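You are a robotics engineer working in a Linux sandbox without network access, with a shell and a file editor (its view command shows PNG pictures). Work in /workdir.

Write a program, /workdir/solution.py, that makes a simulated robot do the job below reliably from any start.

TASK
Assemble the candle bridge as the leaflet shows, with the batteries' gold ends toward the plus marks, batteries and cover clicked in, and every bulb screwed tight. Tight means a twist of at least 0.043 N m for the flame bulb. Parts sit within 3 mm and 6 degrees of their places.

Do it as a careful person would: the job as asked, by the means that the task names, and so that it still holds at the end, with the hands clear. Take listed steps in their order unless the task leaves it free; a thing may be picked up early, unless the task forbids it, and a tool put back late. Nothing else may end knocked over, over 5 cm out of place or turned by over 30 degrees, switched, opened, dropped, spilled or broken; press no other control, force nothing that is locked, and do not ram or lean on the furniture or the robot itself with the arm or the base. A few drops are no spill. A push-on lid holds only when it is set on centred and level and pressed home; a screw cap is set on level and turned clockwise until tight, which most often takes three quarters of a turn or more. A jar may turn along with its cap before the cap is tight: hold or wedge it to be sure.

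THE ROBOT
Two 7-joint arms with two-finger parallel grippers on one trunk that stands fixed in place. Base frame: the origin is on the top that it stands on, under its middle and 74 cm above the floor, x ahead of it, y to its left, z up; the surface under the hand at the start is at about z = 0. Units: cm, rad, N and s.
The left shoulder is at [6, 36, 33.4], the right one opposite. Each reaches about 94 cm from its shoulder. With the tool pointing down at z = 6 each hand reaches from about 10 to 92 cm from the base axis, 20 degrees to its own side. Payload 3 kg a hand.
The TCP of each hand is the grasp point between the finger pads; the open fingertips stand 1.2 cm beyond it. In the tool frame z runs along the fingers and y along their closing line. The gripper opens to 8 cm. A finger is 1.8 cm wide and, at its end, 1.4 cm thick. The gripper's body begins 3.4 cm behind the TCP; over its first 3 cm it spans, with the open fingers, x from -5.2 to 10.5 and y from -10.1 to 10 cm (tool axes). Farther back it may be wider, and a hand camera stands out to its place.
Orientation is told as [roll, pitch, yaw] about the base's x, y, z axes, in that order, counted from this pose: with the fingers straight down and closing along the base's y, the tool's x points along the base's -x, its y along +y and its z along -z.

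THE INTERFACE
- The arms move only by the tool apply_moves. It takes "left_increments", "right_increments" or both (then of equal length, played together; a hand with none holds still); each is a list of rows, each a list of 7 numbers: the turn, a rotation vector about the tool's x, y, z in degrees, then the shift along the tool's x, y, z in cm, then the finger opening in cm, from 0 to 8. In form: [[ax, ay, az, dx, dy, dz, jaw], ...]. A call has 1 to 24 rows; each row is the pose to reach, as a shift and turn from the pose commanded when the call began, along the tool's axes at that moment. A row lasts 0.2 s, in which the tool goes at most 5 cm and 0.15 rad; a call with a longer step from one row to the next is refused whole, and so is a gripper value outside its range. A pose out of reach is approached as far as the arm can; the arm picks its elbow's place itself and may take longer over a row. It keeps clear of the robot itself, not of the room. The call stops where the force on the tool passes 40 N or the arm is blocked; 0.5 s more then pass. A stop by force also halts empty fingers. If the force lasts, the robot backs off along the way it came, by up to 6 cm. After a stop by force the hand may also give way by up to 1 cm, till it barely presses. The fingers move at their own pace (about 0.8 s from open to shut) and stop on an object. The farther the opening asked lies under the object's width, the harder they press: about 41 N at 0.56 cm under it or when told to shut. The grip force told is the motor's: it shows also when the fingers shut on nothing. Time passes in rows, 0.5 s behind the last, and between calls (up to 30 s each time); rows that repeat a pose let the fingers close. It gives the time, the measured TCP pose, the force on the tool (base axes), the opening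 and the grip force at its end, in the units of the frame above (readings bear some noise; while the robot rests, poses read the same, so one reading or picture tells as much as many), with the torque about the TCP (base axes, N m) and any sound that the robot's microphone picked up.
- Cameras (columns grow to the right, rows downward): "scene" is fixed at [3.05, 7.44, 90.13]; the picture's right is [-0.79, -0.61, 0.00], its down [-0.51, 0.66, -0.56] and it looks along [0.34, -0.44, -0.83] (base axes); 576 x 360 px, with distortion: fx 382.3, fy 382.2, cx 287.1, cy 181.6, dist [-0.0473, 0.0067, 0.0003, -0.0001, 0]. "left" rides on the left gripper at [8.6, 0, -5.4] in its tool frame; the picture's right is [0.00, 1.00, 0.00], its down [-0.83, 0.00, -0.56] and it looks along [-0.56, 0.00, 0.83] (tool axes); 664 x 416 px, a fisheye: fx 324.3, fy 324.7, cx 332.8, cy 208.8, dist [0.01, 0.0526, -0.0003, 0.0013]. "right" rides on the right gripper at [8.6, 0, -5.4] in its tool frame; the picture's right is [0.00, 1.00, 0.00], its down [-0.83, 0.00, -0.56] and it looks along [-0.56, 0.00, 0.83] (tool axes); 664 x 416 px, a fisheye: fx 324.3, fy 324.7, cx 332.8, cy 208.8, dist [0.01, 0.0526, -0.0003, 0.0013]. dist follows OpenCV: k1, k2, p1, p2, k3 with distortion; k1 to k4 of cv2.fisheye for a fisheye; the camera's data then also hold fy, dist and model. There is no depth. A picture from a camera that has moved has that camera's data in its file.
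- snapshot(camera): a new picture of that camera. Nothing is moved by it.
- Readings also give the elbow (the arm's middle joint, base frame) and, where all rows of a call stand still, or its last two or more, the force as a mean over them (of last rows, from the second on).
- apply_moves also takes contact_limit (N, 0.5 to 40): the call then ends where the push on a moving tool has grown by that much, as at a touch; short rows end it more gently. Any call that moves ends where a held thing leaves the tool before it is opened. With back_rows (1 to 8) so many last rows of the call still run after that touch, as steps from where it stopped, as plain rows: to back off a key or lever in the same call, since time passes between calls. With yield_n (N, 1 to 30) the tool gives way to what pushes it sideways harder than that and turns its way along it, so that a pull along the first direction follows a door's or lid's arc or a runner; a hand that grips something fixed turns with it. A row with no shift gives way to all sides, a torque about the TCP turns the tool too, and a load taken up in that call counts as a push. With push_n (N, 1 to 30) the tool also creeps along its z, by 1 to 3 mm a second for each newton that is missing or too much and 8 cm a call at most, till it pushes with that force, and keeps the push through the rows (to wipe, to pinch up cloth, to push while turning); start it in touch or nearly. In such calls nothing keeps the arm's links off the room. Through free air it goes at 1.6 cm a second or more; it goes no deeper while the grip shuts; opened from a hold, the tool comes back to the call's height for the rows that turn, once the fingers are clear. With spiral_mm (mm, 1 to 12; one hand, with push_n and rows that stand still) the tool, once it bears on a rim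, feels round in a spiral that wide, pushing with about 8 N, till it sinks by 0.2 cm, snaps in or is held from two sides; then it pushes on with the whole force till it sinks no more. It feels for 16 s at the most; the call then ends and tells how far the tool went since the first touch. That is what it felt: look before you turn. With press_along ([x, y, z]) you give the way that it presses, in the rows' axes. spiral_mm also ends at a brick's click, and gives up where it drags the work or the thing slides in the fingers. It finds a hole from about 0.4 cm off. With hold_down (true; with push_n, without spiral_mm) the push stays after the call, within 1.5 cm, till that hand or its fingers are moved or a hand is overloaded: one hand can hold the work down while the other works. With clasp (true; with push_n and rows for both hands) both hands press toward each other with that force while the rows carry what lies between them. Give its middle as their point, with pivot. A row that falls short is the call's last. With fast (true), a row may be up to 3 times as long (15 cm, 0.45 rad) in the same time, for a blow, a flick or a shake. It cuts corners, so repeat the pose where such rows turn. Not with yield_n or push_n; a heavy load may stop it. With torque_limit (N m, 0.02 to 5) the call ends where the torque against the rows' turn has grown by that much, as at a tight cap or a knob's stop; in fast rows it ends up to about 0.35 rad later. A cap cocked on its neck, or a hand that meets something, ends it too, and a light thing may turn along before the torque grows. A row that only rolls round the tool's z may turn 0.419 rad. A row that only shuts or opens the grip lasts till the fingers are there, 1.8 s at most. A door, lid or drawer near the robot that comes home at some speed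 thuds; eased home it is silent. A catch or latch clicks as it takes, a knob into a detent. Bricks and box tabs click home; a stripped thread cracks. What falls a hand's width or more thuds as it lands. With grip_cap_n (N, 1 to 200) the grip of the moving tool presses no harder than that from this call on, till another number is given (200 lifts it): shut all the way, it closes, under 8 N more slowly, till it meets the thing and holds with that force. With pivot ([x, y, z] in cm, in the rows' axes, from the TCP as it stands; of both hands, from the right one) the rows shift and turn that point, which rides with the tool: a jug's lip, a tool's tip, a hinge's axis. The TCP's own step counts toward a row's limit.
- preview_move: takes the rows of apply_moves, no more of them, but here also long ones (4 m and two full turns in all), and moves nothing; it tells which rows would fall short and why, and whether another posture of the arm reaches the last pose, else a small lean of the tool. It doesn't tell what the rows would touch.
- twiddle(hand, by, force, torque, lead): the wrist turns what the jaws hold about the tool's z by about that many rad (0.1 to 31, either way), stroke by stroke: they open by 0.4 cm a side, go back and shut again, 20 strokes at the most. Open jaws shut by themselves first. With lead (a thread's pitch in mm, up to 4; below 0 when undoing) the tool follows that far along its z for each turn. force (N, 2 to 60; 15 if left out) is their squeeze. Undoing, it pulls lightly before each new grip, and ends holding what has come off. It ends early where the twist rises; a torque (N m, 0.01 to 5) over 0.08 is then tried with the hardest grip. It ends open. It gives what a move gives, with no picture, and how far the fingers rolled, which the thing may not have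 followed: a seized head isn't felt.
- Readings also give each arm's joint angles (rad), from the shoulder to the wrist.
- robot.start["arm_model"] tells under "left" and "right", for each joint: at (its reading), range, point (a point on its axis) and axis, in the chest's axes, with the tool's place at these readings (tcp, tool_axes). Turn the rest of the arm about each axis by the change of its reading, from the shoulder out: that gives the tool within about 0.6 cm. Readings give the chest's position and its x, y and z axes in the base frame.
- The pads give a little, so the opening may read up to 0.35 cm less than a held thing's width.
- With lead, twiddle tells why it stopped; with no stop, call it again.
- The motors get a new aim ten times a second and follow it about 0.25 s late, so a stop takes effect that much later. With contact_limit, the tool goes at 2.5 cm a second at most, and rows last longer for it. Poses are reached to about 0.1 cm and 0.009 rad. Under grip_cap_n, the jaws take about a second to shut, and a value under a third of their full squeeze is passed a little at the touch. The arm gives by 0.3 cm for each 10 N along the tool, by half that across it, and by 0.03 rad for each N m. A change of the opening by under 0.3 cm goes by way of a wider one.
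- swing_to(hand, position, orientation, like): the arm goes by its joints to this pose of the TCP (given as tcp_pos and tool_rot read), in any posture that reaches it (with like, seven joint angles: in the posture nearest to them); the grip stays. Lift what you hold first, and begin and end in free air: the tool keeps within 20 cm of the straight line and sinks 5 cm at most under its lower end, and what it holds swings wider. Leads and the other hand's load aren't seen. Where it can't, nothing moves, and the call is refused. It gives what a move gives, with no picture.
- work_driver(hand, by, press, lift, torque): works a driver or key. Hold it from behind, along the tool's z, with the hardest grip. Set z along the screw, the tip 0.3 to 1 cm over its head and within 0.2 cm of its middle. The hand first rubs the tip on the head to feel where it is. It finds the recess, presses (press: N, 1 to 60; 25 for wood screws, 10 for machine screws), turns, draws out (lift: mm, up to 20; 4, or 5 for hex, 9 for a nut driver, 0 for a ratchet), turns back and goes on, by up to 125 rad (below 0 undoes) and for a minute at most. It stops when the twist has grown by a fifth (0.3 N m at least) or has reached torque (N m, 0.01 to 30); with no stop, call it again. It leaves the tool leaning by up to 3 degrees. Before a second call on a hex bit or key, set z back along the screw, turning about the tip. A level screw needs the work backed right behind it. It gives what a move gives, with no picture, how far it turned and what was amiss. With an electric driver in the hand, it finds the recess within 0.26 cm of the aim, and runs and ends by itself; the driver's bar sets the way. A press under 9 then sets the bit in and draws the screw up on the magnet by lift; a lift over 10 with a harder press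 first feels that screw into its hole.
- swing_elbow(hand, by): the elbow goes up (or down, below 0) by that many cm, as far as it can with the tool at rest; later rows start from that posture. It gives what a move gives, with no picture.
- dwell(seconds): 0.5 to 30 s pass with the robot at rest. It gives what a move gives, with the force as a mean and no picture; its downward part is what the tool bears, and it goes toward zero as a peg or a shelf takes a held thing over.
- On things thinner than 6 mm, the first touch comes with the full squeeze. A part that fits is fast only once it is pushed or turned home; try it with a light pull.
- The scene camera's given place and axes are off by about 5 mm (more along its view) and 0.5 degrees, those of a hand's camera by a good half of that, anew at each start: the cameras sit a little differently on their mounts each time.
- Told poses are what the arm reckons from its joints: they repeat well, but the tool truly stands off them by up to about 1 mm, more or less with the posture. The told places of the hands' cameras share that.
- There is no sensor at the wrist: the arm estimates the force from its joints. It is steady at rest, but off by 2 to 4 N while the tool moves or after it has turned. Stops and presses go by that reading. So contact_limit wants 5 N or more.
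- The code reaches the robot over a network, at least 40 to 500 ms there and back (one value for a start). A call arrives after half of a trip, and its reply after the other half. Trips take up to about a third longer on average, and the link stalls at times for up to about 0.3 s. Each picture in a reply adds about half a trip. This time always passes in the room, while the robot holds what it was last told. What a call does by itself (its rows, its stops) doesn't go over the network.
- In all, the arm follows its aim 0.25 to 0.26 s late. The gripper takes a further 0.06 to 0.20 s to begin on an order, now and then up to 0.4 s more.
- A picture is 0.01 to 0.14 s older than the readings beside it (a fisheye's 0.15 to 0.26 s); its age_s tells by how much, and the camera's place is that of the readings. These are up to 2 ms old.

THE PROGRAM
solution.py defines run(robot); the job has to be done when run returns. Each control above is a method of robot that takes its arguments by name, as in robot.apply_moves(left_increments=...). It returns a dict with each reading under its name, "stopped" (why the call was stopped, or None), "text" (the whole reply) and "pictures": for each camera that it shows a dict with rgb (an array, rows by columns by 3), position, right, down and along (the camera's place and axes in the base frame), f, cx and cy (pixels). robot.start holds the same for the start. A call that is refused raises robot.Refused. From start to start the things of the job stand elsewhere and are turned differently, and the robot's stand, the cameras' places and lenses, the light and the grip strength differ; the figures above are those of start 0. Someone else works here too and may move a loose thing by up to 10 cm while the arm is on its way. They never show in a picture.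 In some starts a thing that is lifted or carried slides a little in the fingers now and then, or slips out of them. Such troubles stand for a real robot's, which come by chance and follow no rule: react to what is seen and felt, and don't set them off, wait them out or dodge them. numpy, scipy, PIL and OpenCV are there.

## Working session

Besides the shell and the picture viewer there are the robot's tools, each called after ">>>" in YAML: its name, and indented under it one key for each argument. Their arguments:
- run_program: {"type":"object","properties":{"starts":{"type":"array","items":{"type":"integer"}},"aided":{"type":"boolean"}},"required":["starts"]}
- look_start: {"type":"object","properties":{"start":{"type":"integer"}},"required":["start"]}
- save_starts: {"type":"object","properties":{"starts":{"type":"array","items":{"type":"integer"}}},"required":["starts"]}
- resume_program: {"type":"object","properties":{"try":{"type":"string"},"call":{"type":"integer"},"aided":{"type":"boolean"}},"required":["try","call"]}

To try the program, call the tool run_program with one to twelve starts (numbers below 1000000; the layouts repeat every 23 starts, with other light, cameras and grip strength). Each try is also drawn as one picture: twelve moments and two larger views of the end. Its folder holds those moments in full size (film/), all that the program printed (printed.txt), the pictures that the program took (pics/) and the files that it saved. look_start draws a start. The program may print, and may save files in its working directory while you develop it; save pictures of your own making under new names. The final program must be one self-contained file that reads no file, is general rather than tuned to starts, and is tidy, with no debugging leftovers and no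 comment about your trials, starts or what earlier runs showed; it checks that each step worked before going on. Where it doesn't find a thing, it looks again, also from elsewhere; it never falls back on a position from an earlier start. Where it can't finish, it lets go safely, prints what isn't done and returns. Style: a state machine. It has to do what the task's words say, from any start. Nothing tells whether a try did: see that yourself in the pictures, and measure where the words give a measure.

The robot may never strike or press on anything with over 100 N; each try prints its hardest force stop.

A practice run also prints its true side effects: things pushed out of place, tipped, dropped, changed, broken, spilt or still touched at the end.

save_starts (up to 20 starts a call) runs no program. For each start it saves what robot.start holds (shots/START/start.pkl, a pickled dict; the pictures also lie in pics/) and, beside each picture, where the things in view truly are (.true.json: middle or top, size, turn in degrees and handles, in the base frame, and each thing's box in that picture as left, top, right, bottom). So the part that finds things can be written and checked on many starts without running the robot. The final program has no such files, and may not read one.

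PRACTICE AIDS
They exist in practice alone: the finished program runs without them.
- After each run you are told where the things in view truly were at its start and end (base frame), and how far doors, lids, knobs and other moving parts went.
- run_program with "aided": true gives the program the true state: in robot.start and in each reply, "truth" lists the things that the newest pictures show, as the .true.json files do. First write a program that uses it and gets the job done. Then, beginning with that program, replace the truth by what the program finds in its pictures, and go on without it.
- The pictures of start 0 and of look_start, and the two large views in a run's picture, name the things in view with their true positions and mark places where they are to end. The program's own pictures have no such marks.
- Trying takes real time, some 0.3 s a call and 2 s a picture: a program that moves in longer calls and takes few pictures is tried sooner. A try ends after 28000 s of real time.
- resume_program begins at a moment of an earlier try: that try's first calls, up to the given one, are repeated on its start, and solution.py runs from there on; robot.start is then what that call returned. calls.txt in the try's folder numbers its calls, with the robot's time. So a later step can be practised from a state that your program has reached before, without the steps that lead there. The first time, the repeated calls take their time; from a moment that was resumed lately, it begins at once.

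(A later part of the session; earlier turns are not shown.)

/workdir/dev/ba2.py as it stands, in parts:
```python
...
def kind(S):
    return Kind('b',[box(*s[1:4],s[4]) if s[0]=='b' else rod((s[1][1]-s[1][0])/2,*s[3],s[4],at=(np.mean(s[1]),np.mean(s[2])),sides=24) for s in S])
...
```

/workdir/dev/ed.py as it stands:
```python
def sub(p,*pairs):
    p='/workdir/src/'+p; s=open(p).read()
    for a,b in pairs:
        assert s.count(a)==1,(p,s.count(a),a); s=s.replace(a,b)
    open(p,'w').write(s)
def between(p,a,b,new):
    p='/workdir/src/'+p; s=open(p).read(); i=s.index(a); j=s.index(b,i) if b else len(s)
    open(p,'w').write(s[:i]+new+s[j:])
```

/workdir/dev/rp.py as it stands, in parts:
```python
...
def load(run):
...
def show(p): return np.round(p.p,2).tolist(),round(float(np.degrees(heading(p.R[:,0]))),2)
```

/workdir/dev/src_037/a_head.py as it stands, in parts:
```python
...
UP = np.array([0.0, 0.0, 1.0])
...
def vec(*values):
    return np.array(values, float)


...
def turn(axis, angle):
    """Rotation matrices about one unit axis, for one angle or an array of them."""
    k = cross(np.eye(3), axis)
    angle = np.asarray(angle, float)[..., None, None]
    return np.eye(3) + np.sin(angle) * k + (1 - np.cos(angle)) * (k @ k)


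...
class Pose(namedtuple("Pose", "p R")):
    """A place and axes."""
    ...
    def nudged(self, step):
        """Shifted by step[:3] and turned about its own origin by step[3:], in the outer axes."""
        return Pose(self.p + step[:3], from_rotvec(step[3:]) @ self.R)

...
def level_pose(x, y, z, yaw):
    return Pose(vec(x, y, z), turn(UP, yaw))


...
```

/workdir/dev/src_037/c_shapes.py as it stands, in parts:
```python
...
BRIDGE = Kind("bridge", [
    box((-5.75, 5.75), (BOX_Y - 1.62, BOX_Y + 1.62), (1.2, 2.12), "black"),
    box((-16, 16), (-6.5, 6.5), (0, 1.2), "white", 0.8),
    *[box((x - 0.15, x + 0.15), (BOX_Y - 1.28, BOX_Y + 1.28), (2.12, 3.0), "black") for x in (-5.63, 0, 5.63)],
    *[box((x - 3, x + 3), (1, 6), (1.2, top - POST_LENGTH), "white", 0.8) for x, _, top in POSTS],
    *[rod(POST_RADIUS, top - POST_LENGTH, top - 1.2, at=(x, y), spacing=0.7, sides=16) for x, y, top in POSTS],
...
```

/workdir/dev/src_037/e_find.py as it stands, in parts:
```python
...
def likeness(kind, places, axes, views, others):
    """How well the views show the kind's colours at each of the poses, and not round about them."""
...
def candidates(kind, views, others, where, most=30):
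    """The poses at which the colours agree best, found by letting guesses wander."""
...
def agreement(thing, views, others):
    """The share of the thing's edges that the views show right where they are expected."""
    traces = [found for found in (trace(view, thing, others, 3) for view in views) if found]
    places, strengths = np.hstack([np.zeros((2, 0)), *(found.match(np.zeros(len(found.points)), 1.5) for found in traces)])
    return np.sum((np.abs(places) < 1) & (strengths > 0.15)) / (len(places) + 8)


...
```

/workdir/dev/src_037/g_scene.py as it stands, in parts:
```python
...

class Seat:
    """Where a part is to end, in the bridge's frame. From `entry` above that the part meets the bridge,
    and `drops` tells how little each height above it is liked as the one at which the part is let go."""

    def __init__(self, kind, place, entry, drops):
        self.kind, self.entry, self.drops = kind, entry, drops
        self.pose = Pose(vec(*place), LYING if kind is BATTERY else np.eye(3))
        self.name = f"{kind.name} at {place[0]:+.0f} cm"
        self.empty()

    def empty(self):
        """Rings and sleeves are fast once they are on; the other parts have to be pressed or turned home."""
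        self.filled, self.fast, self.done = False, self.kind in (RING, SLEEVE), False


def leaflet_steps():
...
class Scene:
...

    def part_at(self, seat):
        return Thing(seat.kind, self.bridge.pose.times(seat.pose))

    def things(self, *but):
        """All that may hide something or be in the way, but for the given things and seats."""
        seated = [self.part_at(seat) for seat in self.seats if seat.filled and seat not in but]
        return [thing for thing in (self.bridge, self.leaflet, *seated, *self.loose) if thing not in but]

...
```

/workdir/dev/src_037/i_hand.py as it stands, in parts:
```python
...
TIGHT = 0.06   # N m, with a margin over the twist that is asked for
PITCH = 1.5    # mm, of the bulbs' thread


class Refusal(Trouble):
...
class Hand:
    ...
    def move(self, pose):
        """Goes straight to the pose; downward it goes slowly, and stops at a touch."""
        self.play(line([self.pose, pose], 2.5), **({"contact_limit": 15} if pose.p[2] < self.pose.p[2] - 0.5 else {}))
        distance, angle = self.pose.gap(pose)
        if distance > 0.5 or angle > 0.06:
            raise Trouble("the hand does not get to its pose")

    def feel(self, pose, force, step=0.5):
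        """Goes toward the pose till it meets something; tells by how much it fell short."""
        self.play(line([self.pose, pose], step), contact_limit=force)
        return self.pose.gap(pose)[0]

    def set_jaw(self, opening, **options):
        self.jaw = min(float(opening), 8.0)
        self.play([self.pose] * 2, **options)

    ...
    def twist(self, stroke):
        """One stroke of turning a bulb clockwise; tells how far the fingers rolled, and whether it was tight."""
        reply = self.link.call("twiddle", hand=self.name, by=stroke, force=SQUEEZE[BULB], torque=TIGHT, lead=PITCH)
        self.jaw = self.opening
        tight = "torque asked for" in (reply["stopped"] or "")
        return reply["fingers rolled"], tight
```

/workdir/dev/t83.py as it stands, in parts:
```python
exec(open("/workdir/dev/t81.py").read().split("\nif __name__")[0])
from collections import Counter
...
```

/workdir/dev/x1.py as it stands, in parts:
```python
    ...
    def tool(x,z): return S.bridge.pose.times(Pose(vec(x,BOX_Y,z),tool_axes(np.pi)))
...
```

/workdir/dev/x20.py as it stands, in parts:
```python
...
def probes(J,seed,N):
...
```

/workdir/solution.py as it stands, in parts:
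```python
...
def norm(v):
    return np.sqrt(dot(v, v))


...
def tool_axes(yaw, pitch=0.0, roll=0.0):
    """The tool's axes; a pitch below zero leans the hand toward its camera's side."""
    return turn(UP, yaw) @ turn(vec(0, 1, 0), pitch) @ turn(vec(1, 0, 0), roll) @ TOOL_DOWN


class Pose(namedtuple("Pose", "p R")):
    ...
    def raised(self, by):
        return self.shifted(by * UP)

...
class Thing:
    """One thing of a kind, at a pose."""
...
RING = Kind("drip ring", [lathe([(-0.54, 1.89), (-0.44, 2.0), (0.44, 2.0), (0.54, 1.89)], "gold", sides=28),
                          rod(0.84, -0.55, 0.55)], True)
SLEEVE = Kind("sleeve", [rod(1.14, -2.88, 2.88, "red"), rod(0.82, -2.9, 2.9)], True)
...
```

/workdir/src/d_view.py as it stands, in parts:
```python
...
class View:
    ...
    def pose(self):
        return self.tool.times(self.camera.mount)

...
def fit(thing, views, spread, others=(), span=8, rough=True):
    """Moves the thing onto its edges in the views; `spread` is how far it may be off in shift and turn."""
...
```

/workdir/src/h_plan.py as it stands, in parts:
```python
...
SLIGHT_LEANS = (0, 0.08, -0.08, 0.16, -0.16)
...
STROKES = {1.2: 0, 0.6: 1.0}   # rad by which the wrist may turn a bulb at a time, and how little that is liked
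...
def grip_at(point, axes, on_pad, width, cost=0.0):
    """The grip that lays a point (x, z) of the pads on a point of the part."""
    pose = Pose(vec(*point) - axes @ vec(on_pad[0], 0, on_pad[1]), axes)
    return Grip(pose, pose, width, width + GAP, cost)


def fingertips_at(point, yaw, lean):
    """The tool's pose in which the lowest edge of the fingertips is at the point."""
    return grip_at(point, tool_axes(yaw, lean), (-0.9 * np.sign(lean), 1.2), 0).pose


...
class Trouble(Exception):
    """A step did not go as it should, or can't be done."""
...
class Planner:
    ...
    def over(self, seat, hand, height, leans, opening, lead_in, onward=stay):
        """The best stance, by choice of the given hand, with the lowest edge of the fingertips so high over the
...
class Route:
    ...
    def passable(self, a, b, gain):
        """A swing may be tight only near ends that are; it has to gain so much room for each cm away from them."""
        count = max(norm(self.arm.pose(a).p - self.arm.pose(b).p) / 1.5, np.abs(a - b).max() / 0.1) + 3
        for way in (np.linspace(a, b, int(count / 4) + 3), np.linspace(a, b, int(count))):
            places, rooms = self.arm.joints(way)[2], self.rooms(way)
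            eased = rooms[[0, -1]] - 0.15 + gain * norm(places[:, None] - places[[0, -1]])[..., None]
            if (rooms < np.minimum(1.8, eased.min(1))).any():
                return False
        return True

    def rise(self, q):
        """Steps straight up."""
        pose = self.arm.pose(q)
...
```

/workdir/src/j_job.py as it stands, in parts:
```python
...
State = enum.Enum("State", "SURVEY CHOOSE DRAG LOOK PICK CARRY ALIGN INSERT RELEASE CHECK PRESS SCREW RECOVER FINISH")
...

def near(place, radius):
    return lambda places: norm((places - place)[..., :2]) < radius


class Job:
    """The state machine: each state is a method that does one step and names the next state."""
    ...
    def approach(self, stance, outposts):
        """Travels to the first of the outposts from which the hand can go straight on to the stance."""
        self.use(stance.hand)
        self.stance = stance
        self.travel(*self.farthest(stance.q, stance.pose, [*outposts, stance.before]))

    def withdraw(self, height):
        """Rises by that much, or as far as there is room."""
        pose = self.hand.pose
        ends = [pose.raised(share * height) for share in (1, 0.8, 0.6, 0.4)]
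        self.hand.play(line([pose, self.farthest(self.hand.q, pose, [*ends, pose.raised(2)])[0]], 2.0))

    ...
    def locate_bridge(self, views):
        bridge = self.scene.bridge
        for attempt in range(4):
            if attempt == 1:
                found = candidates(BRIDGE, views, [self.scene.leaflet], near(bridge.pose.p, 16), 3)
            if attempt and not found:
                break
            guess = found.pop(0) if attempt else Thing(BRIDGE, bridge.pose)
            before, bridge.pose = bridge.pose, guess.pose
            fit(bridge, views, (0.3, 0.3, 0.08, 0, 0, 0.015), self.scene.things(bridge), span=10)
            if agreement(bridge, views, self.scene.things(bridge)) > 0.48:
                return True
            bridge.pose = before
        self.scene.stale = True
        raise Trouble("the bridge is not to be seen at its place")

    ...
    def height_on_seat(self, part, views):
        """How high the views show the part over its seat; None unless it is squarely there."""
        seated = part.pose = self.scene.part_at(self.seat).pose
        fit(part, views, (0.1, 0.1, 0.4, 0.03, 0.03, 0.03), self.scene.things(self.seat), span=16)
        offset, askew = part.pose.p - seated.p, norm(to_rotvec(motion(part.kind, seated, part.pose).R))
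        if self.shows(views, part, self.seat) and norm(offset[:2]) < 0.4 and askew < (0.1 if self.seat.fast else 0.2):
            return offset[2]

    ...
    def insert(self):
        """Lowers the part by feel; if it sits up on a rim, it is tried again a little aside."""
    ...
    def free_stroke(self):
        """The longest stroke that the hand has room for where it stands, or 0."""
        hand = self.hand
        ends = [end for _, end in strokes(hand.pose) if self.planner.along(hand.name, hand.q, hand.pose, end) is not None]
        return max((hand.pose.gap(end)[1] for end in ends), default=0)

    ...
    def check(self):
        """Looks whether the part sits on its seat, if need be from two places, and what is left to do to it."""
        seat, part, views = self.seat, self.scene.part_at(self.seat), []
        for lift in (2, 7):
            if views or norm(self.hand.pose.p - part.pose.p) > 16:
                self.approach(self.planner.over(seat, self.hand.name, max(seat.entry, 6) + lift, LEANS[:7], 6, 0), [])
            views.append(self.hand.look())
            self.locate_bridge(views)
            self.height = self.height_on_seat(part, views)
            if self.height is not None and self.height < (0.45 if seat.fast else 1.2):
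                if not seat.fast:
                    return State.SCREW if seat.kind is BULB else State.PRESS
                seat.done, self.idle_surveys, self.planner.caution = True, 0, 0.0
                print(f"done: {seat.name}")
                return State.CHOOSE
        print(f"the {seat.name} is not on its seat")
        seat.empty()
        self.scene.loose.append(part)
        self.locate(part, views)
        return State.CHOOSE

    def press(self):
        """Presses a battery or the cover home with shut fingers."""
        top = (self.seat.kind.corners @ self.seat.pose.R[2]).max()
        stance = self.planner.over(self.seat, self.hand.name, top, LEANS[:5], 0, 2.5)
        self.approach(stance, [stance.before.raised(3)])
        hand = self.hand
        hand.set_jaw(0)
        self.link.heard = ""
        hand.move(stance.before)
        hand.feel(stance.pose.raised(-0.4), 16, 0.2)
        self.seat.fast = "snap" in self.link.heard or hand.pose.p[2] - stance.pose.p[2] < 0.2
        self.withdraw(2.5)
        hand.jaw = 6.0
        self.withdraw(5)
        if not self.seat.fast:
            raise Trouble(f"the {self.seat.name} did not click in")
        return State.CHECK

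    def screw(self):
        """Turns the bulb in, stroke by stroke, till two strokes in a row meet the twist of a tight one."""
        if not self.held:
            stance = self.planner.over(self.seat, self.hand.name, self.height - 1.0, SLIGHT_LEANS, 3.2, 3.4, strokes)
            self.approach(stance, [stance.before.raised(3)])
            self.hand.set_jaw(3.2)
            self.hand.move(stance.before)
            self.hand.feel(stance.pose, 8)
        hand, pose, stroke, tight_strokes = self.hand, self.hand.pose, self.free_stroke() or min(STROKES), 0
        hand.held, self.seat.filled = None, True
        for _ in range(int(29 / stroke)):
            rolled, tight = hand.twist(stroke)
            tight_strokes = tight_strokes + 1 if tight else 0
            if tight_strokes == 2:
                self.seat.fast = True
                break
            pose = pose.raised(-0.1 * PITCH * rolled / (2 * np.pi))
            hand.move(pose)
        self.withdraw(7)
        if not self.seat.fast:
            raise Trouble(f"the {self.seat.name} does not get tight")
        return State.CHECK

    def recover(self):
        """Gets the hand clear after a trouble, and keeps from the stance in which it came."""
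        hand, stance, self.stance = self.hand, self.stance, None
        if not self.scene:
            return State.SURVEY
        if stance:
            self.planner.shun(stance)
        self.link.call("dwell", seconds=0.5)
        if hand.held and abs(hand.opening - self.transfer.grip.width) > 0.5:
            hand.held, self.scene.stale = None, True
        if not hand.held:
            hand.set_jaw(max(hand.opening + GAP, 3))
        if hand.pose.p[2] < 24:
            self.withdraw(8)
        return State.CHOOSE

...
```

```bash
cd /workdir; export OMP_NUM_THREADS=1 OPENBLAS_NUM_THREADS=1
cat > dev/t86.py <<'E'
from rp import *
import time
sc,view,ks,views=load('039_start207'); b=sc.bridge; p0=b.pose
for s in sc.seats[:15]: s.filled=True
for k,op in ((826,3.2),(886,3.2),(912,3.2),(927,3.2),(930,3.2),(937,4),(943,0)):
    vs=[view(k,op)]; b.pose=p0; out=[]
    for it in range(3):
        fit(b,vs,(0.3,0.3,0.08,0,0,0.015),sc.things(b),span=10); out.append((show(b.pose),round(float(agreement(b,vs,sc.things(b))),2)))
    print(k,out[0],out[-1])
    t=time.time(); c=candidates(BRIDGE,vs,[sc.leaflet],near(p0.p,16),3); print('    cand',[show(x.pose) for x in c],round(time.time()-t,1))
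vs=[view(k,3.2) for k in [949,952,958,961,964,967,970,973]]; b.pose=p0
for it in range(3):
    fit(b,vs,(0.3,0.3,0.08,0,0,0.015),sc.things(b),span=10); print(show(b.pose),round(float(agreement(b,vs,sc.things(b))),2))
c=candidates(BRIDGE,vs,[sc.leaflet],near(p0.p,16),3); print('    cand',[show(x.pose) for x in c])
print({k:[len(x) for x in v] for k,v in BRIDGE.probes.items()})
E
python3 dev/t86.py; grep -n "BRIDGE\|probes\|POSTS\|BOX_Y" src/c_shapes.py; sed -n 60,143p src/c_shapes.py
```

```text
826 (([32.75, -45.87, 0.02], -25.4), 0.27) (([33.16, -45.44, -0.07], -25.72), 0.4)
    cand [([31.24, -44.27, 0.0], -18.37), ([26.92, -44.17, 0.0], 21.07), ([33.14, -44.29, 0.0], -17.2)] 0.1
886 (([32.39, -45.77, 0.01], -23.69), 0.24) (([32.54, -45.23, -0.0], -25.67), 0.4)
    cand [([43.17, -46.82, -0.0], -28.35), ([37.59, -49.8, 0.0], 108.02), ([37.77, -47.72, 0.0], 59.58)] 0.1
912 (([32.85, -45.54, -0.02], -25.52), 0.36) (([32.59, -45.41, -0.07], -25.61), 0.37)
    cand [([29.88, -42.07, -0.0], 3.76), ([43.77, -46.49, 0.0], -10.81), ([32.63, -49.87, 0.0], 143.48)] 0.1
927 (([32.92, -45.5, -0.03], -25.24), 0.34) (([33.25, -45.66, -0.13], -25.35), 0.32)
    cand [([32.8, -36.46, -0.0], -118.24), ([44.89, -46.89, 0.0], -114.75), ([31.49, -39.06, 0.0], -89.34)] 0.1
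930 (([32.69, -45.45, -0.03], -25.17), 0.41) (([32.87, -45.47, -0.15], -25.75), 0.34)
    cand [([36.71, -40.92, -0.0], -63.56), ([31.05, -39.52, 0.0], -58.4), ([32.81, -40.47, 0.0], -54.3)] 0.1
937 (([32.96, -45.52, -0.0], -25.56), 0.34) (([33.02, -45.55, -0.02], -25.64), 0.35)
    cand [([47.24, -43.9, -0.0], -164.92), ([45.22, -41.16, -0.0], 23.16), ([33.85, -37.53, -0.0], -117.3)] 0.1
943 (([33.0, -46.4, 0.03], -24.65), 0.25) (([33.36, -45.62, 0.0], -24.77), 0.32)
    cand [([38.37, -45.07, 0.0], -31.25), ([36.17, -43.89, 0.0], -28.87), ([32.62, -38.59, 0.0], -75.62)] 0.1
([33.52, -45.27, 0.07], -22.52) 0.72
([33.53, -45.25, 0.06], -22.28) 0.73
([33.53, -45.25, 0.06], -22.28) 0.74
    cand [([32.18, -48.69, 0.0], -29.96), ([31.03, -43.41, -0.0], 21.22), ([35.13, -48.82, 0.0], -6.85)]
{'black': [20, 20], 'white': [20, 20], 'gold': [20, 20]}
77:        self.probes = {}
81:            self.probes[colour] = skin[:, 0] - 0.2 * skin[:, 1], edges[:, 0] + 0.9 * unit(edges[:, 2] + edges[:, 3])
124:POSTS = [vec(x, 3.5, 14.8 - 2.2 * abs(x) / 6) for x in (-12, 12, -6, 6, 0)]
126:BOX_Y = -3.6
128:BRIDGE = Kind("bridge", [
129:    box((-5.75, 5.75), (BOX_Y - 1.62, BOX_Y + 1.62), (1.2, 2.12), "black"),
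131:    *[box((x - 0.15, x + 0.15), (BOX_Y - 1.28, BOX_Y + 1.28), (2.12, 3.0), "black") for x in (-5.63, 0, 5.63)],
132:    *[box((x - 3, x + 3), (1, 6), (1.2, top - POST_LENGTH), "white", 0.8) for x, _, top in POSTS],
133:    *[rod(POST_RADIUS, top - POST_LENGTH, top - 1.2, at=(x, y), spacing=0.7, sides=16) for x, y, top in POSTS],
134:    *[rod(POST_RADIUS, top - 1.2, top, "gold", at=(x, y), spacing=0.5, sides=16) for x, y, top in POSTS],
135:    *[rod(0.46, top - 0.02, top + 0.02, at=(x, y), sides=12) for x, y, top in POSTS]])
    for _ in range(count):
        chosen.append(gaps.argmax())
        gaps = np.minimum(gaps, norm(rows[:, 0] - rows[chosen[-1], 0]))
    return rows[chosen]


class Kind:
    """The shape of a sort of thing, in its own frame; z is the axis of the round ones."""

    def __init__(self, name, solids, is_round=False):
        self.name, self.solids, self.is_round = name, solids, is_round
        self.corners = np.concatenate([solid.corners for solid in solids])
        self.radius = norm(self.corners).max()
        self.edges = np.concatenate([solid.edges for solid in solids])
        self.edge_colours = np.concatenate([[solid.colour or ""] * len(solid.edges) for solid in solids])
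        self.skin = np.concatenate([solid.skin for solid in solids])
        self.hull = evenly(np.vstack([self.edges[:, 0], self.skin[:, 0]])[:, None], 150)[:, 0]
        self.probes = {}
        for colour in dict.fromkeys(solid.colour for solid in solids if solid.colour):
            skin = evenly(np.concatenate([solid.skin for solid in solids if solid.colour == colour]), 20)
            edges = evenly(self.edges[self.edge_colours == colour], 20)
            self.probes[colour] = skin[:, 0] - 0.2 * skin[:, 1], edges[:, 0] + 0.9 * unit(edges[:, 2] + edges[:, 3])


def in_line(rays, middle, radius):
    """Whether unit rays from the origin pass through a ball."""
    return (rays @ middle) ** 2 > middle @ middle - radius ** 2


class Thing:
    """One thing of a kind, at a pose."""

    def __init__(self, kind, pose):
        self.kind, self.pose = kind, pose
        self.set_aside = 0

    @property
    def axis(self):
        return self.pose.R[:, 2]

    @property
    def foot(self):
        return self.pose.apply(self.kind.corners)[:, 2].min()

    def distance(self, points, within=4.0):
        """Distance of the points from the thing, told only up to `within`."""
        local = self.pose.R.T @ (points - self.pose.p).T
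        result = np.full(len(points), within, float)
        for solid in self.kind.solids:
            near = np.flatnonzero((np.abs(local - solid.middle[:, None]) < solid.half[:, None] + within).all(0))
            result[near] = np.minimum(result[near], solid.distance(local[:, near].T))
        return result

    def hides(self, points, eye, margin=0.0):
        points, eye = self.pose.local(points), self.pose.local(eye)
        rays, hidden = unit(points - eye), np.zeros(len(points), bool)
        for solid in self.kind.solids:
            near = in_line(rays, solid.middle - eye, solid.radius + margin)
            if near.any():
                hidden[near] |= solid.hides(points[near], eye, margin)
        return hidden


# The bridge's frame: x toward the plus marks, y from the battery box toward the posts, z up from the table.
POSTS = [vec(x, 3.5, 14.8 - 2.2 * abs(x) / 6) for x in (-12, 12, -6, 6, 0)]
POST_LENGTH, POST_RADIUS = 7.0, 0.73
BOX_Y = -3.6

BRIDGE = Kind("bridge", [
    box((-5.75, 5.75), (BOX_Y - 1.62, BOX_Y + 1.62), (1.2, 2.12), "black"),
    box((-16, 16), (-6.5, 6.5), (0, 1.2), "white", 0.8),
    *[box((x - 0.15, x + 0.15), (BOX_Y - 1.28, BOX_Y + 1.28), (2.12, 3.0), "black") for x in (-5.63, 0, 5.63)],
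    *[box((x - 3, x + 3), (1, 6), (1.2, top - POST_LENGTH), "white", 0.8) for x, _, top in POSTS],
    *[rod(POST_RADIUS, top - POST_LENGTH, top - 1.2, at=(x, y), spacing=0.7, sides=16) for x, y, top in POSTS],
    *[rod(POST_RADIUS, top - 1.2, top, "gold", at=(x, y), spacing=0.5, sides=16) for x, y, top in POSTS],
    *[rod(0.46, top - 0.02, top + 0.02, at=(x, y), sides=12) for x, y, top in POSTS]])
BATTERY = Kind("battery", [rod(1.29, 0.96, 2.39, "gold"), rod(1.29, -2.39, 0.96, "green")], True)
COVER = Kind("cover", [box((-6.2, 6.2), (-2, 2), (-1.55, 1.55), "blue"),
                       box((-6.0, 6.0), (-0.42, 0.42), (1.5, 1.58), "gold")])
RING = Kind("drip ring", [lathe([(-0.54, 1.89), (-0.44, 2.0), (0.44, 2.0), (0.54, 1.89)], "gold", sides=28),
                          rod(0.84, -0.55, 0.55)], True)
SLEEVE = Kind("sleeve", [rod(1.14, -2.88, 2.88, "red"), rod(0.82, -2.9, 2.9)], True)
BULB = Kind("bulb", [lathe([(-1.78, 0.46), (-0.72, 1.0), (0.35, 1.0), (1.55, 0.585), (2.6, 0.12)], "amber", spacing=0.3),
                     lathe([(-2.6, 0.2), (-2.35, 0.455), (-1.78, 0.455)], spacing=0.2, sides=16)], True)
```

```bash
cd /workdir; export OMP_NUM_THREADS=1 OPENBLAS_NUM_THREADS=1
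cat > dev/t87.py <<'E'
from rp import *
import time
sc,view,ks,views=load('039_start207'); b=sc.bridge; p0=b.pose
for s in sc.seats[:15]: s.filled=True
def sought(sc,views,seed):
    random=np.random.default_rng(seed)
    members=[(BRIDGE,level_pose(0,0,0,0)),*((seat.kind,seat.pose) for seat in sc.seats if seat.filled)]
    best=sc.bridge.pose
    for width,count in ((5,3000),(1.5,500),(0.6,300),(0.25,300)):
        steps=width*random.normal(size=(count,3))*(np.arange(count)>0)[:,None]
        places,axes=best.p+steps*(1,1,0),turn(UP,0.06*steps[:,2])@best.R
        merit=sum(kind.radius*likeness(kind,places+axes@pose.p,axes@pose.R,views,[sc.leaflet]) for kind,pose in members)
        best=Pose(places[merit.argmax()],axes[merit.argmax()])
    return best
rng=np.random.default_rng(1)
for k,op in (([826],3.2),([886],3.2),([912],3.2),([927],3.2),([927,930],3.2),([937],4),([943],0),([949,952,958,961,964,967,970,973],3.2)):
    vs=[view(i,op) for i in k]
    for off in (0,9):
        a=rng.uniform(0,6.3); b.pose=p0.nudged(vec(off*np.cos(a),off*np.sin(a),0,0,0,off*0.02)); t=time.time()
        b.pose=sought(sc,vs,0); out=[show(b.pose),round(time.time()-t,1)]
        for it in range(2):
            fit(b,vs,(0.3,0.3,0.08,0,0,0.015),sc.things(b),span=10); out.append((show(b.pose),round(float(agreement(b,vs,sc.things(b))),2)))
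        print(k[:2],off,*out)
E
python3 dev/t87.py
```

```text
[826] 0 ([35.77, -46.75, 0.01], -25.07) 0.5 (([35.91, -46.78, -0.06], -25.79), 0.72) (([35.9, -46.78, -0.07], -25.83), 0.74)
[826] 9 ([35.89, -46.89, 0.01], -25.67) 0.3 (([35.91, -46.78, -0.06], -25.81), 0.72) (([35.9, -46.78, -0.07], -25.83), 0.71)
[886] 0 ([36.15, -47.25, 0.01], -23.61) 0.5 (([36.06, -46.93, -0.08], -25.66), 0.73) (([36.06, -46.92, -0.03], -25.71), 0.76)
[886] 9 ([36.04, -47.04, 0.01], -24.92) 0.5 (([36.07, -46.93, -0.08], -25.69), 0.72) (([36.06, -46.92, -0.03], -25.71), 0.77)
[912] 0 ([36.12, -47.01, 0.01], -24.74) 0.7 (([35.9, -46.99, -0.07], -25.58), 0.77) (([35.91, -47.0, -0.04], -25.59), 0.78)
[912] 9 ([36.04, -46.97, 0.01], -24.92) 0.5 (([35.9, -46.99, -0.07], -25.59), 0.78) (([35.91, -47.0, -0.04], -25.59), 0.79)
[927] 0 ([36.03, -47.05, 0.01], -25.8) 0.7 (([36.11, -46.99, -0.07], -25.31), 0.53) (([36.1, -46.99, -0.07], -25.3), 0.58)
[927] 9 ([36.02, -47.03, 0.01], -26.16) 0.7 (([36.11, -46.99, -0.07], -25.31), 0.6) (([36.1, -47.0, -0.08], -25.34), 0.59)
[927, 930] 0 ([36.05, -47.04, 0.01], -25.95) 1.3 (([36.07, -47.0, -0.12], -25.5), 0.64) (([36.08, -47.01, -0.13], -25.5), 0.64)
[927, 930] 9 ([36.07, -47.04, 0.01], -25.73) 1.0 (([36.07, -47.0, -0.12], -25.49), 0.59) (([36.08, -47.01, -0.11], -25.47), 0.58)
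[937] 0 ([36.02, -46.95, 0.01], -26.39) 0.7 (([36.04, -47.01, -0.08], -25.67), 0.64) (([36.05, -47.02, -0.08], -25.65), 0.65)
[937] 9 ([36.07, -46.98, 0.01], -26.65) 0.6 (([36.04, -47.01, -0.08], -25.67), 0.64) (([36.05, -47.02, -0.08], -25.65), 0.63)
[943] 0 ([33.79, -45.06, 0.01], -22.19) 0.7 (([33.76, -45.22, -0.1], -22.39), 0.56) (([33.76, -45.23, -0.1], -22.4), 0.56)
[943] 9 ([33.87, -45.17, 0.01], -22.39) 0.6 (([33.76, -45.22, -0.1], -22.4), 0.64) (([33.76, -45.23, -0.1], -22.39), 0.64)
[949, 952] 0 ([33.62, -45.18, 0.01], -22.4) 4.2 (([33.54, -45.25, 0.05], -22.29), 0.74) (([33.53, -45.26, 0.06], -22.28), 0.74)
[949, 952] 9 ([33.6, -45.27, 0.01], -22.51) 3.3 (([33.54, -45.25, 0.06], -22.29), 0.73) (([33.54, -45.26, 0.06], -22.27), 0.74)
```

```bash
cd /workdir; grep -n "def over" -A32 src/h_plan.py; grep -n "LEANS\b.*=\|^STROKES\|def strokes" -A4 src/h_plan.py | head -50; sed -n 850,862p runs/039_start207/calls.txt
```

```text
175:def overturned(part):
176-    return part.kind is COVER and part.axis[2] < 0.7
177-
178-
179-def spot_goals(part, spot):
180-    """The ways to lay a part down at a spot on the table. An overturned cover is righted by way of standing on its end."""
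181-    kind, goals = part.kind, []
182-    ways = {BATTERY: [LYING], COVER: [np.eye(3)]}.get(kind, stances(kind))
183-    turning = overturned(part) and abs(part.pose.R[2, 0]) < 0.7
184-    for axes in [LYING] if turning else ways:
185-        place = spot + (0.05 - (kind.corners @ axes[2]).min()) * UP
186-        yaws = np.arange(8 if turning else 4) * np.pi / 4 if axes is LYING or kind is COVER else [0.0]
187-        goals += [(0.0, Pose(place, turn(UP, yaw) @ axes), 4.0) for yaw in yaws]
188-    return goals
189-
190-
191-class Planner:
192-    """Chooses grips, stances and routes that the arms reach and that keep clear of the scene."""
193-
194-    def __init__(self, scene, arms):
195-        self.scene, self.arms = scene, arms
196-        for arm in arms.values():
197-            arm.park_toward(scene.bridge.pose.p)
198-        self.shunned = []    # stances in which there was trouble
199-        self.caution = 0.0   # room that the arms keep besides, after such troubles
200-
201-    def shun(self, stance):
202-        self.shunned.append(stance)
203-        self.caution += 0.2
204-
205-    def forgive(self):
206-        self.shunned, self.caution = [], 0.0
207-
--
400:    def over(self, seat, hand, height, leans, opening, lead_in, onward=stay):
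401-        """The best stance, by choice of the given hand, with the lowest edge of the fingertips so high over the
402-        middle of a seated part. `onward` tells the poses that the tool may go on to, with their costs."""
403-        point = self.scene.part_at(seat).pose.raised(height).p
404-        yaws = heading(self.scene.bridge.pose.R[:, 0]) + YAWS
405-        tools = [fingertips_at(point, yaw, lean) for yaw in yaws for lean in leans]
406-        choices = [(cost, tool, tool.raised(lead_in), after) for tool in tools for cost, after in onward(tool)]
407-        stances = self.stances(choices, opening, seat)
408-        stance = self.best(sorted((s._replace(cost=s.cost + 0.7 * (s.hand != hand)) for s in stances), key=lambda s: s.cost))
409-        if not stance:
410-            self.forgive()
411-            raise Trouble(f"no hand gets to the {seat.name}")
412-        return stance
413-
414-
415-class Route:
416-    """Finds postures through which an arm swings from one posture to another, with some points of its hand clear."""
417-
418-    def __init__(self, planner, hand, start, goal, points):
419-        self.planner, self.hand, self.arm, self.points = planner, hand, planner.arms[hand], points
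420-        self.ends = np.array([start, goal])
421-        self.random = np.random.default_rng(len(planner.shunned))
422-
423-    def rooms(self, q):
424-        """The room of the hand, of the arm, and over parts that may have come to stand anywhere."""
425-        points = placed(self.points, *self.arm.joints(q)[2:])
426-        arm = self.planner.arm_room(self.hand, q)
427-        return np.stack([self.planner.scene.clearance(points), arm, points[..., 2].min(1) - 6], 1)
428-
429-    def no_tighter(self, postures, q):
430-        """Which of the postures leave as much room as q does, or enough."""
431-        rooms = self.rooms(np.vstack([q, postures]))
432-        return (rooms[1:] > np.minimum(rooms[0], 1.2) - 0.1).all(1) & np.isfinite(self.arm.strain(postures, 0.02)), rooms[1:]
5:SLIGHT_LEANS = (0, 0.08, -0.08, 0.16, -0.16)
6:LEANS = np.radians([0, 15, -15, 30, -30, 45, -45, 60, -60, 75, -75, 90, -90])
7:TIP_LEANS = np.radians([0, -20, -33, 30, 50])
8-YAWS = np.radians(np.arange(0, 360, 15))
9-GAP = 1.0      # by so much the fingers stand wider than a part that they come to
10-SLACK = 0.4    # and at least by so much when they leave it
11:STROKES = {1.2: 0, 0.6: 1.0}   # rad by which the wrist may turn a bulb at a time, and how little that is liked
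12-
13-
14-# The tool in the part's frame once it holds the part and as it comes to it, the width that the fingers close on,
15-# their opening before, and how little the grip is liked.
--
161:def strokes(tool):
162-    """A hand that leans to get within its reach turns a bulb in short strokes only."""
163-    lean = norm(tool.R[:2, 2])
164-    return [(cost + 12 * lean, tool.rolled(stroke)) for stroke, cost in STROKES.items() if stroke * lean < 0.11]
165-
850 1862.2 s swing_to
851 1864.2 s apply_moves
852 1866.3 s apply_moves
853 1868.7 s apply_moves
854 1881.5 s twiddle
855 1882.8 s apply_moves
856 1895.5 s twiddle
857 1897.2 s apply_moves
858 1898.6 s dwell
859 1899.1 s snapshot
860 1902.7 s swing_to
861 1904.1 s dwell
862 1904.4 s snapshot
```

```bash
cd /workdir; grep -n "def fingertips_at" -A10 src/h_plan.py; sed -n 160,172p src/h_plan.py; export OMP_NUM_THREADS=1 OPENBLAS_NUM_THREADS=1
cat > dev/t88.py <<'E'
from rp import *
sc,view,ks,views=load('039_start207'); b=sc.bridge
for s in sc.seats[:16]: s.filled=True
class J(Job):
    def __init__(s): s.scene=sc; s.seat=sc.seats[15]
j=J()
for k,p in (([912],(35.9,-47,-25.6)),([927],(36.1,-47,-25.3)),([927,930],(36.1,-47,-25.3)),([934],(36.1,-47,-25.3)),([937],(36.1,-47,-25.3)),([1064],(33.7,-45.2,-22.3)),([1107],(33.7,-45.2,-22.3))):
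    b.pose=level_pose(p[0],p[1],0,np.radians(p[2])); vs=[view(i,3.2) for i in k]; j.locate_bridge(vs)
    part=sc.part_at(j.seat); s=part.pose.p; h=j.height_on_seat(part,vs)
    print(k,'seat',np.round(s,2),'bulb',np.round(part.pose.p-s,2),np.round(part.axis,2),h,'tool',np.round(vs[0].tool.p-s,2),'z',np.round(vs[0].tool.R[:,2],2),'y',np.round(vs[0].tool.R[:,1],2))
E
python3 dev/t88.py
```

```text
25:def fingertips_at(point, yaw, lean):
26-    """The tool's pose in which the lowest edge of the fingertips is at the point."""
27-    return grip_at(point, tool_axes(yaw, lean), (-0.9 * np.sign(lean), 1.2), 0).pose
28-
29-
30-def side_grips(along, width, cost=0.0):
31-    """Grips across a round part: with the pads' middle, or with their end where the table is near."""
32-    return [*(grip_at((0, 0, along), tool_axes(0, lean), (0, 0.3), width, cost) for lean in LEANS[:9]),
33-            *(grip_at((0, 0, along), tool_axes(0, lean), (0.25 * np.sign(lean), 0.75), width, cost + 0.1) for lean in LEANS[5:])]
34-
35-

def strokes(tool):
    """A hand that leans to get within its reach turns a bulb in short strokes only."""
    lean = norm(tool.R[:2, 2])
    return [(cost + 12 * lean, tool.rolled(stroke)) for stroke, cost in STROKES.items() if stroke * lean < 0.11]


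def place_choices(kind, goals, grip):
    """`goals` lists (cost, pose of the part, height from which it comes down). The camera has to look down at the place."""
    onward = strokes if along_bulb(kind, grip.pose) else stay
    return [(cost + extra if tool.R[2] @ CAMERA_LOOKS < -0.1 else np.inf, tool, tool.raised(height), after)
            for cost, goal, height in goals
            for tool in (pose.times(grip.pose) for pose in alike(kind, goal)) for extra, after in onward(tool)]
[912] seat [ 32.   -41.25  14.12] bulb [-0.01  0.02  0.68] [ 0.01 -0.    1.  ] 0.6786580656023347 tool [ 0.14 -0.03  7.96] z [-0.25  0.07 -0.97] y [0.25 0.97 0.  ]
[927] seat [ 32.18 -41.26  14.13] bulb [0.08 0.03 0.73] [ 0. -0.  1.] 0.7305618781414136 tool [-0.6  -0.76  8.11] z [-0.08 -0.13 -0.99] y [ 0.73 -0.68  0.03]
[927, 930] seat [ 32.16 -41.26  14.08] bulb [0.07 0.02 0.73] [ 0.   -0.01  1.  ] 0.7282510779495226 tool [-0.59 -0.76  8.16] z [-0.08 -0.13 -0.99] y [ 0.73 -0.68  0.03]
[934] seat [ 32.15 -41.2   14.08] bulb [0.07 0.02 0.69] [-0.01 -0.02  1.  ] 0.6934517998323955 tool [ 1.79  2.9  13.4 ] z [-0.13 -0.22 -0.97] y [ 0.87 -0.5  -0.  ]
[937] seat [ 32.15 -41.26  14.12] bulb [0.08 0.03 0.67] [0.01 0.   1.  ] 0.670282935277541 tool [1.12 1.87 7.85] z [-0.13 -0.23 -0.97] y [ 0.87 -0.5  -0.  ]
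[1064] seat [ 29.55 -39.71  14.08] bulb [ 0.05 -0.02  0.69] [-0.01 -0.    1.  ] 0.6906854441497838 tool [-0.65 -0.58  9.56] z [-0.21 -0.16 -0.97] y [ 0.61 -0.79  0.  ]
[1107] seat [ 29.11 -39.7   14.13] bulb [-0.1   0.05  0.24] [-0.    0.01  1.  ] 0.2428176156323243 tool [-0.26  0.07  7.57] z [-0.08 -0.01 -1.  ] y [-0.03  1.   -0.01]
```

```bash
cd /workdir; cp -r src dev/src_039; sed -n 14,28p src/h_plan.py; cat > /tmp/e1.py <<'E'
import sys; sys.path.insert(0,'/workdir/dev')
from ed import *
sub('h_plan.py',
('''def side_grips(along, width, cost=0.0):''','''def pads_at(point, yaw, lean):
    """The tool's pose in which the pads close on the point."""
    return grip_at(point, tool_axes(yaw, lean), (0, 0.4), 0).pose


def side_grips(along, width, cost=0.0):'''),
('''    def over(self, seat, hand, height, leans, opening, lead_in, onward=stay):
        """The best stance, by choice of the given hand, with the lowest edge of the fingertips so high over the
        middle of a seated part. `onward` tells the poses that the tool may go on to, with their costs."""''',
'''    def over(self, seat, hand, height, leans, opening, lead_in, onward=stay, tool_at=fingertips_at):
        """The best stance, by choice of the given hand, with the fingertips or the pads so high over the middle
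        of a seated part. `onward` tells the poses that the tool may go on to, with their costs."""'''),
('''tools = [fingertips_at(point, yaw, lean) for yaw in yaws for lean in leans]
        choices = [(cost, tool, tool.raised(lead_in), after)''','''tools = [tool_at(point, yaw, lean) for yaw in yaws for lean in leans]
        choices = [(cost, tool, tool.raised(lead_in), after)'''))
sub('g_scene.py',
('''        self.filled, self.fast, self.done = False, self.kind in (RING, SLEEVE), False
''','''        self.filled, self.fast, self.done = False, self.kind in (RING, SLEEVE), False
        self.fastenings = 0   # how often that was tried
'''),
('''    def part_at(self, seat):''','''    def bridge_guesses(self, views):
        """Poses for the bridge: its last one, then those round about it at which the views best show its colours
        and those of the parts on it."""
        last, random = self.bridge.pose, np.random.default_rng(0)
        yield last
        members = [(BRIDGE, level_pose(0, 0, 0, 0)), *((seat.kind, seat.pose) for seat in self.seats if seat.filled)]
        for reach in (4, 7):
            best = last
            for width, count in ((reach, 3000), (1.5, 500), (0.6, 300), (0.25, 300)):
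                steps = width * random.normal(size=(count, 3)) * (np.arange(count) > 0)[:, None]
                places, axes = best.p + steps * (1, 1, 0), turn(UP, 0.06 * steps[:, 2]) @ best.R
                merit = sum(kind.radius * likeness(kind, places + axes @ pose.p, axes @ pose.R, views, [self.leaflet])
                            for kind, pose in members)
                best = Pose(places[merit.argmax()], axes[merit.argmax()])
            yield best
        yield from (thing.pose for thing in candidates(BRIDGE, views, [self.leaflet], near(last.p, 16), 3))

    def part_at(self, seat):'''),
('''class Seat:''','''def near(place, radius):
    return lambda places: norm((places - place)[..., :2]) < radius


class Seat:'''))
sub('i_hand.py',('''PITCH = 1.5    # mm, of the bulbs' thread
''','''PITCH = 1.5    # mm, of the bulbs' thread
THREAD = 15    # rad, the least by which a bulb turns till it is home
'''))
sub('j_job.py',
('''def near(place, radius):
    return lambda places: norm((places - place)[..., :2]) < radius


''',''),
('''        bridge = self.scene.bridge
        for attempt in range(4):
            if attempt == 1:
                found = candidates(BRIDGE, views, [self.scene.leaflet], near(bridge.pose.p, 16), 3)
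            if attempt and not found:
                break
            guess = found.pop(0) if attempt else Thing(BRIDGE, bridge.pose)
            before, bridge.pose = bridge.pose, guess.pose
''','''        bridge, before = self.scene.bridge, self.scene.bridge.pose
        for guess in self.scene.bridge_guesses(views):
            bridge.pose = guess
'''),
('''                return True
            bridge.pose = before
        self.scene.stale = True
''','''                return True
        bridge.pose, self.scene.stale = before, True
'''),
('''        print(f"the {seat.name} is not on its seat")
''','''        if seat.fast and 0 < seat.fastenings < 3:
            seat.fast = False
            raise Trouble(f"the {seat.name} does not look home yet")
        print(f"the {seat.name} is not on its seat")
'''),
('''        self.seat.fast = "snap" in''','''        self.seat.fastenings += 1
        self.seat.fast = "snap" in'''))
between('j_job.py','    def screw(self):','    def recover(self):','''    def screw(self):
        """Turns the bulb in, stroke by stroke, till two strokes in a row meet the twist of a tight one.
        If they meet it before the thread can be at its end, that has to be felt again with a new grip."""
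        seat = self.seat
        if not self.held:
            stance = self.planner.over(seat, self.hand.name, self.height - 0.2, SLIGHT_LEANS, 3.2, 3.4, strokes, pads_at)
            self.approach(stance, [stance.before.raised(3)])
            self.hand.set_jaw(3.2)
            self.hand.move(stance.before)
            self.hand.feel(stance.pose, 8)
        hand, pose, stroke = self.hand, self.hand.pose, self.free_stroke() or min(STROKES)
        hand.held, seat.filled, turned, tight_strokes = None, True, 0.0, 0
        seat.fastenings += 1
        for _ in range(int(29 / stroke)):
            rolled, tight = hand.twist(stroke)
            turned, tight_strokes = turned + rolled, tight_strokes + 1 if tight else 0
            if tight_strokes == 2:
                seat.fast = turned > THREAD or seat.fastenings > 1
                break
            hand.move(pose.raised(-0.1 * PITCH * turned / (2 * np.pi)))
        self.withdraw(7)
        if not seat.fast:
            raise Trouble(f"the {seat.name} is not screwed home after {turned:.0f} rad")
        return State.CHECK

''')
E
cat dev/ed.py; python3 /tmp/e1.py; dev/mk.sh final; diff dev/clean_039.py solution.py
```

```text
# The tool in the part's frame once it holds the part and as it comes to it, the width that the fingers close on,
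# their opening before, and how little the grip is liked.
Grip = namedtuple("Grip", "pose entry width opening cost")


def grip_at(point, axes, on_pad, width, cost=0.0):
    """The grip that lays a point (x, z) of the pads on a point of the part."""
    pose = Pose(vec(*point) - axes @ vec(on_pad[0], 0, on_pad[1]), axes)
    return Grip(pose, pose, width, width + GAP, cost)


def fingertips_at(point, yaw, lean):
    """The tool's pose in which the lowest edge of the fingertips is at the point."""
    return grip_at(point, tool_axes(yaw, lean), (-0.9 * np.sign(lean), 1.2), 0).pose

def sub(p,*pairs):
    p='/workdir/src/'+p; s=open(p).read()
    for a,b in pairs:
        assert s.count(a)==1,(p,s.count(a),a); s=s.replace(a,b)
    open(p,'w').write(s)
def between(p,a,b,new):
    p='/workdir/src/'+p; s=open(p).read(); i=s.index(a); j=s.index(b,i) if b else len(s)
    open(p,'w').write(s[:i]+new+s[j:])
2212 solution.py
999a1000,1003
> def near(place, radius):
>     return lambda places: norm((places - place)[..., :2]) < radius
> 
> 
1012a1017
>         self.fastenings = 0   # how often that was tried
1044a1050,1066
>     def bridge_guesses(self, views):
>         """Poses for the bridge: its last one, then those round about it at which the views best show its colours
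>         and those of the parts on it."""
>         last, random = self.bridge.pose, np.random.default_rng(0)
>         yield last
>         members = [(BRIDGE, level_pose(0, 0, 0, 0)), *((seat.kind, seat.pose) for seat in self.seats if seat.filled)]
>         for reach in (4, 7):
>             best = last
>             for width, count in ((reach, 3000), (1.5, 500), (0.6, 300), (0.25, 300)):
>                 steps = width * random.normal(size=(count, 3)) * (np.arange(count) > 0)[:, None]
>                 places, axes = best.p + steps * (1, 1, 0), turn(UP, 0.06 * steps[:, 2]) @ best.R
>                 merit = sum(kind.radius * likeness(kind, places + axes @ pose.p, axes @ pose.R, views, [self.leaflet])
>                             for kind, pose in members)
>                 best = Pose(places[merit.argmax()], axes[merit.argmax()])
>             yield best
>         yield from (thing.pose for thing in candidates(BRIDGE, views, [self.leaflet], near(last.p, 16), 3))
> 
1156a1179,1183
> def pads_at(point, yaw, lean):
>     """The tool's pose in which the pads close on the point."""
>     return grip_at(point, tool_axes(yaw, lean), (0, 0.4), 0).pose
> 
> 
1527,1529c1554,1556
<     def over(self, seat, hand, height, leans, opening, lead_in, onward=stay):
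<         """The best stance, by choice of the given hand, with the lowest edge of the fingertips so high over the
<         middle of a seated part. `onward` tells the poses that the tool may go on to, with their costs."""
---
>     def over(self, seat, hand, height, leans, opening, lead_in, onward=stay, tool_at=fingertips_at):
>         """The best stance, by choice of the given hand, with the fingertips or the pads so high over the middle
>         of a seated part. `onward` tells the poses that the tool may go on to, with their costs."""
1532c1559
<         tools = [fingertips_at(point, yaw, lean) for yaw in yaws for lean in leans]
---
>         tools = [tool_at(point, yaw, lean) for yaw in yaws for lean in leans]
1625a1653
> THREAD = 15    # rad, the least by which a bulb turns till it is home
1760,1763d1787
< def near(place, radius):
<     return lambda places: norm((places - place)[..., :2]) < radius
< 
< 
1858,1865c1882,1884
<         bridge = self.scene.bridge
<         for attempt in range(4):
<             if attempt == 1:
<                 found = candidates(BRIDGE, views, [self.scene.leaflet], near(bridge.pose.p, 16), 3)
<             if attempt and not found:
<                 break
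<             guess = found.pop(0) if attempt else Thing(BRIDGE, bridge.pose)
<             before, bridge.pose = bridge.pose, guess.pose
---
>         bridge, before = self.scene.bridge, self.scene.bridge.pose
>         for guess in self.scene.bridge_guesses(views):
>             bridge.pose = guess
1869,1870c1888
<             bridge.pose = before
<         self.scene.stale = True
---
>         bridge.pose, self.scene.stale = before, True
2107a2126,2128
>         if seat.fast and 0 < seat.fastenings < 3:
>             seat.fast = False
>             raise Trouble(f"the {seat.name} does not look home yet")
2123a2145
>         self.seat.fastenings += 1
2133c2155,2157
<         """Turns the bulb in, stroke by stroke, till two strokes in a row meet the twist of a tight one."""
---
>         """Turns the bulb in, stroke by stroke, till two strokes in a row meet the twist of a tight one.
>         If they meet it before the thread can be at its end, that has to be felt again with a new grip."""
>         seat = self.seat
2135c2159
<             stance = self.planner.over(self.seat, self.hand.name, self.height - 1.0, SLIGHT_LEANS, 3.2, 3.4, strokes)
---
>             stance = self.planner.over(seat, self.hand.name, self.height - 0.2, SLIGHT_LEANS, 3.2, 3.4, strokes, pads_at)
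2140,2141c2164,2166
<         hand, pose, stroke, tight_strokes = self.hand, self.hand.pose, self.free_stroke() or min(STROKES), 0
<         hand.held, self.seat.filled = None, True
---
>         hand, pose, stroke = self.hand, self.hand.pose, self.free_stroke() or min(STROKES)
>         hand.held, seat.filled, turned, tight_strokes = None, True, 0.0, 0
>         seat.fastenings += 1
2144c2169
<             tight_strokes = tight_strokes + 1 if tight else 0
---
>             turned, tight_strokes = turned + rolled, tight_strokes + 1 if tight else 0
2146c2171
<                 self.seat.fast = True
---
>                 seat.fast = turned > THREAD or seat.fastenings > 1
2148,2149c2173
<             pose = pose.raised(-0.1 * PITCH * rolled / (2 * np.pi))
<             hand.move(pose)
---
>             hand.move(pose.raised(-0.1 * PITCH * turned / (2 * np.pi)))
2151,2152c2175,2176
<         if not self.seat.fast:
<             raise Trouble(f"the {self.seat.name} does not get tight")
---
>         if not seat.fast:
>             raise Trouble(f"the {seat.name} is not screwed home after {turned:.0f} rad")
```

```bash
cd /workdir; export OMP_NUM_THREADS=1 OPENBLAS_NUM_THREADS=1
grep -l "SLIGHT_LEANS" dev/t*.py dev/x*.py; grep -h -i "rolled" runs/03[5-7]*/printed.txt | head -8 | cut -c1-250; ls runs/037_start202; 
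cat > dev/t89.py <<'E'
from rp import *
import time
rng=np.random.default_rng(2)
for run,sets in (('039_start207',[(None,8,0),([927,930],3.2,15),([1033],3.2,16),([949,952,958,961,964,967,970,973],3.2,15)]),('039_start214',[(None,8,0)])):
    sc,view,ks,views=load(run); b=sc.bridge; p0=b.pose
    class J(Job):
        def __init__(s): s.scene=sc
    j=J()
    for k,op,n in sets:
        for i,s in enumerate(sc.seats): s.filled=i<n
        vs=[view(i,op) for i in k] if k else views
        for off in (0,3,6,10):
            a=rng.uniform(0,6.3); b.pose=p0.nudged(vec(off*np.cos(a),off*np.sin(a),0,0,0,off*0.04*rng.choice([-1,1]))); t=time.time()
            try: j.locate_bridge(vs); r='ok'
            except Trouble: r='FAIL'
            print(run,k and k[:2],off,r,show(b.pose),round(float(agreement(b,vs,sc.things(b))),2),round(time.time()-t,1))
E
python3 dev/t89.py
```

```text
dev/t22.py
calls.txt
ck118.pkl
ck149.pkl
ck194.pkl
ck221.pkl
ck254.pkl
ck286.pkl
ck30.pkl
ck313.pkl
ck342.pkl
ck350.pkl
ck381.pkl
ck398.pkl
ck42.pkl
ck424.pkl
ck449.pkl
ck454.pkl
ck480.pkl
ck510.pkl
ck539.pkl
ck565.pkl
ck591.pkl
ck647.pkl
ck716.pkl
ck777.pkl
ck78.pkl
ck874.pkl
ck932.pkl
dbg.txt
film
film.png
looks.pkl
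pics
printed.txt
solution.py
039_start207 None 0 ok ([32.48, -46.16, 0.01], -24.6) 0.75 0.2
039_start207 None 3 ok ([32.48, -46.16, 0.01], -24.6) 0.75 0.9
039_start207 None 6 ok ([32.48, -46.16, 0.01], -24.6) 0.75 1.0
039_start207 None 10 ok ([32.48, -46.16, 0.01], -24.59) 0.75 0.9
039_start207 [927, 930] 0 ok ([36.07, -47.0, -0.12], -25.49) 0.64 1.5
039_start207 [927, 930] 3 ok ([36.07, -47.0, -0.12], -25.49) 0.64 1.3
039_start207 [927, 930] 6 ok ([36.07, -47.0, -0.12], -25.49) 0.64 1.4
039_start207 [927, 930] 10 ok ([36.07, -47.0, -0.12], -25.49) 0.64 0.9
039_start207 [1033] 0 FAIL ([32.49, -46.16, 0.01], -24.63) 0.06 0.8
039_start207 [1033] 3 ok ([33.66, -45.0, -0.06], -22.31) 0.69 0.3
039_start207 [1033] 6 ok ([33.69, -44.98, -0.05], -22.18) 0.63 0.7
039_start207 [1033] 10 ok ([33.71, -44.97, -0.04], -22.08) 0.55 0.8
039_start207 [949, 952] 0 ok ([33.52, -45.27, 0.07], -22.52) 0.72 0.5
039_start207 [949, 952] 3 ok ([33.54, -45.25, 0.06], -22.28) 0.73 4.3
039_start207 [949, 952] 6 ok ([33.54, -45.26, 0.05], -22.28) 0.73 3.6
039_start207 [949, 952] 10 ok ([33.54, -45.25, 0.06], -22.3) 0.74 3.6
039_start214 None 0 ok ([23.31, -1.03, 0.06], 27.76) 0.74 0.3
039_start214 None 3 ok ([23.31, -1.03, 0.06], 27.77) 0.74 0.9
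039_start214 None 6 ok ([23.31, -1.03, 0.06], 27.77) 0.74 0.9
039_start214 None 10 ok ([23.31, -1.03, 0.06], 27.77) 0.74 1.1
```

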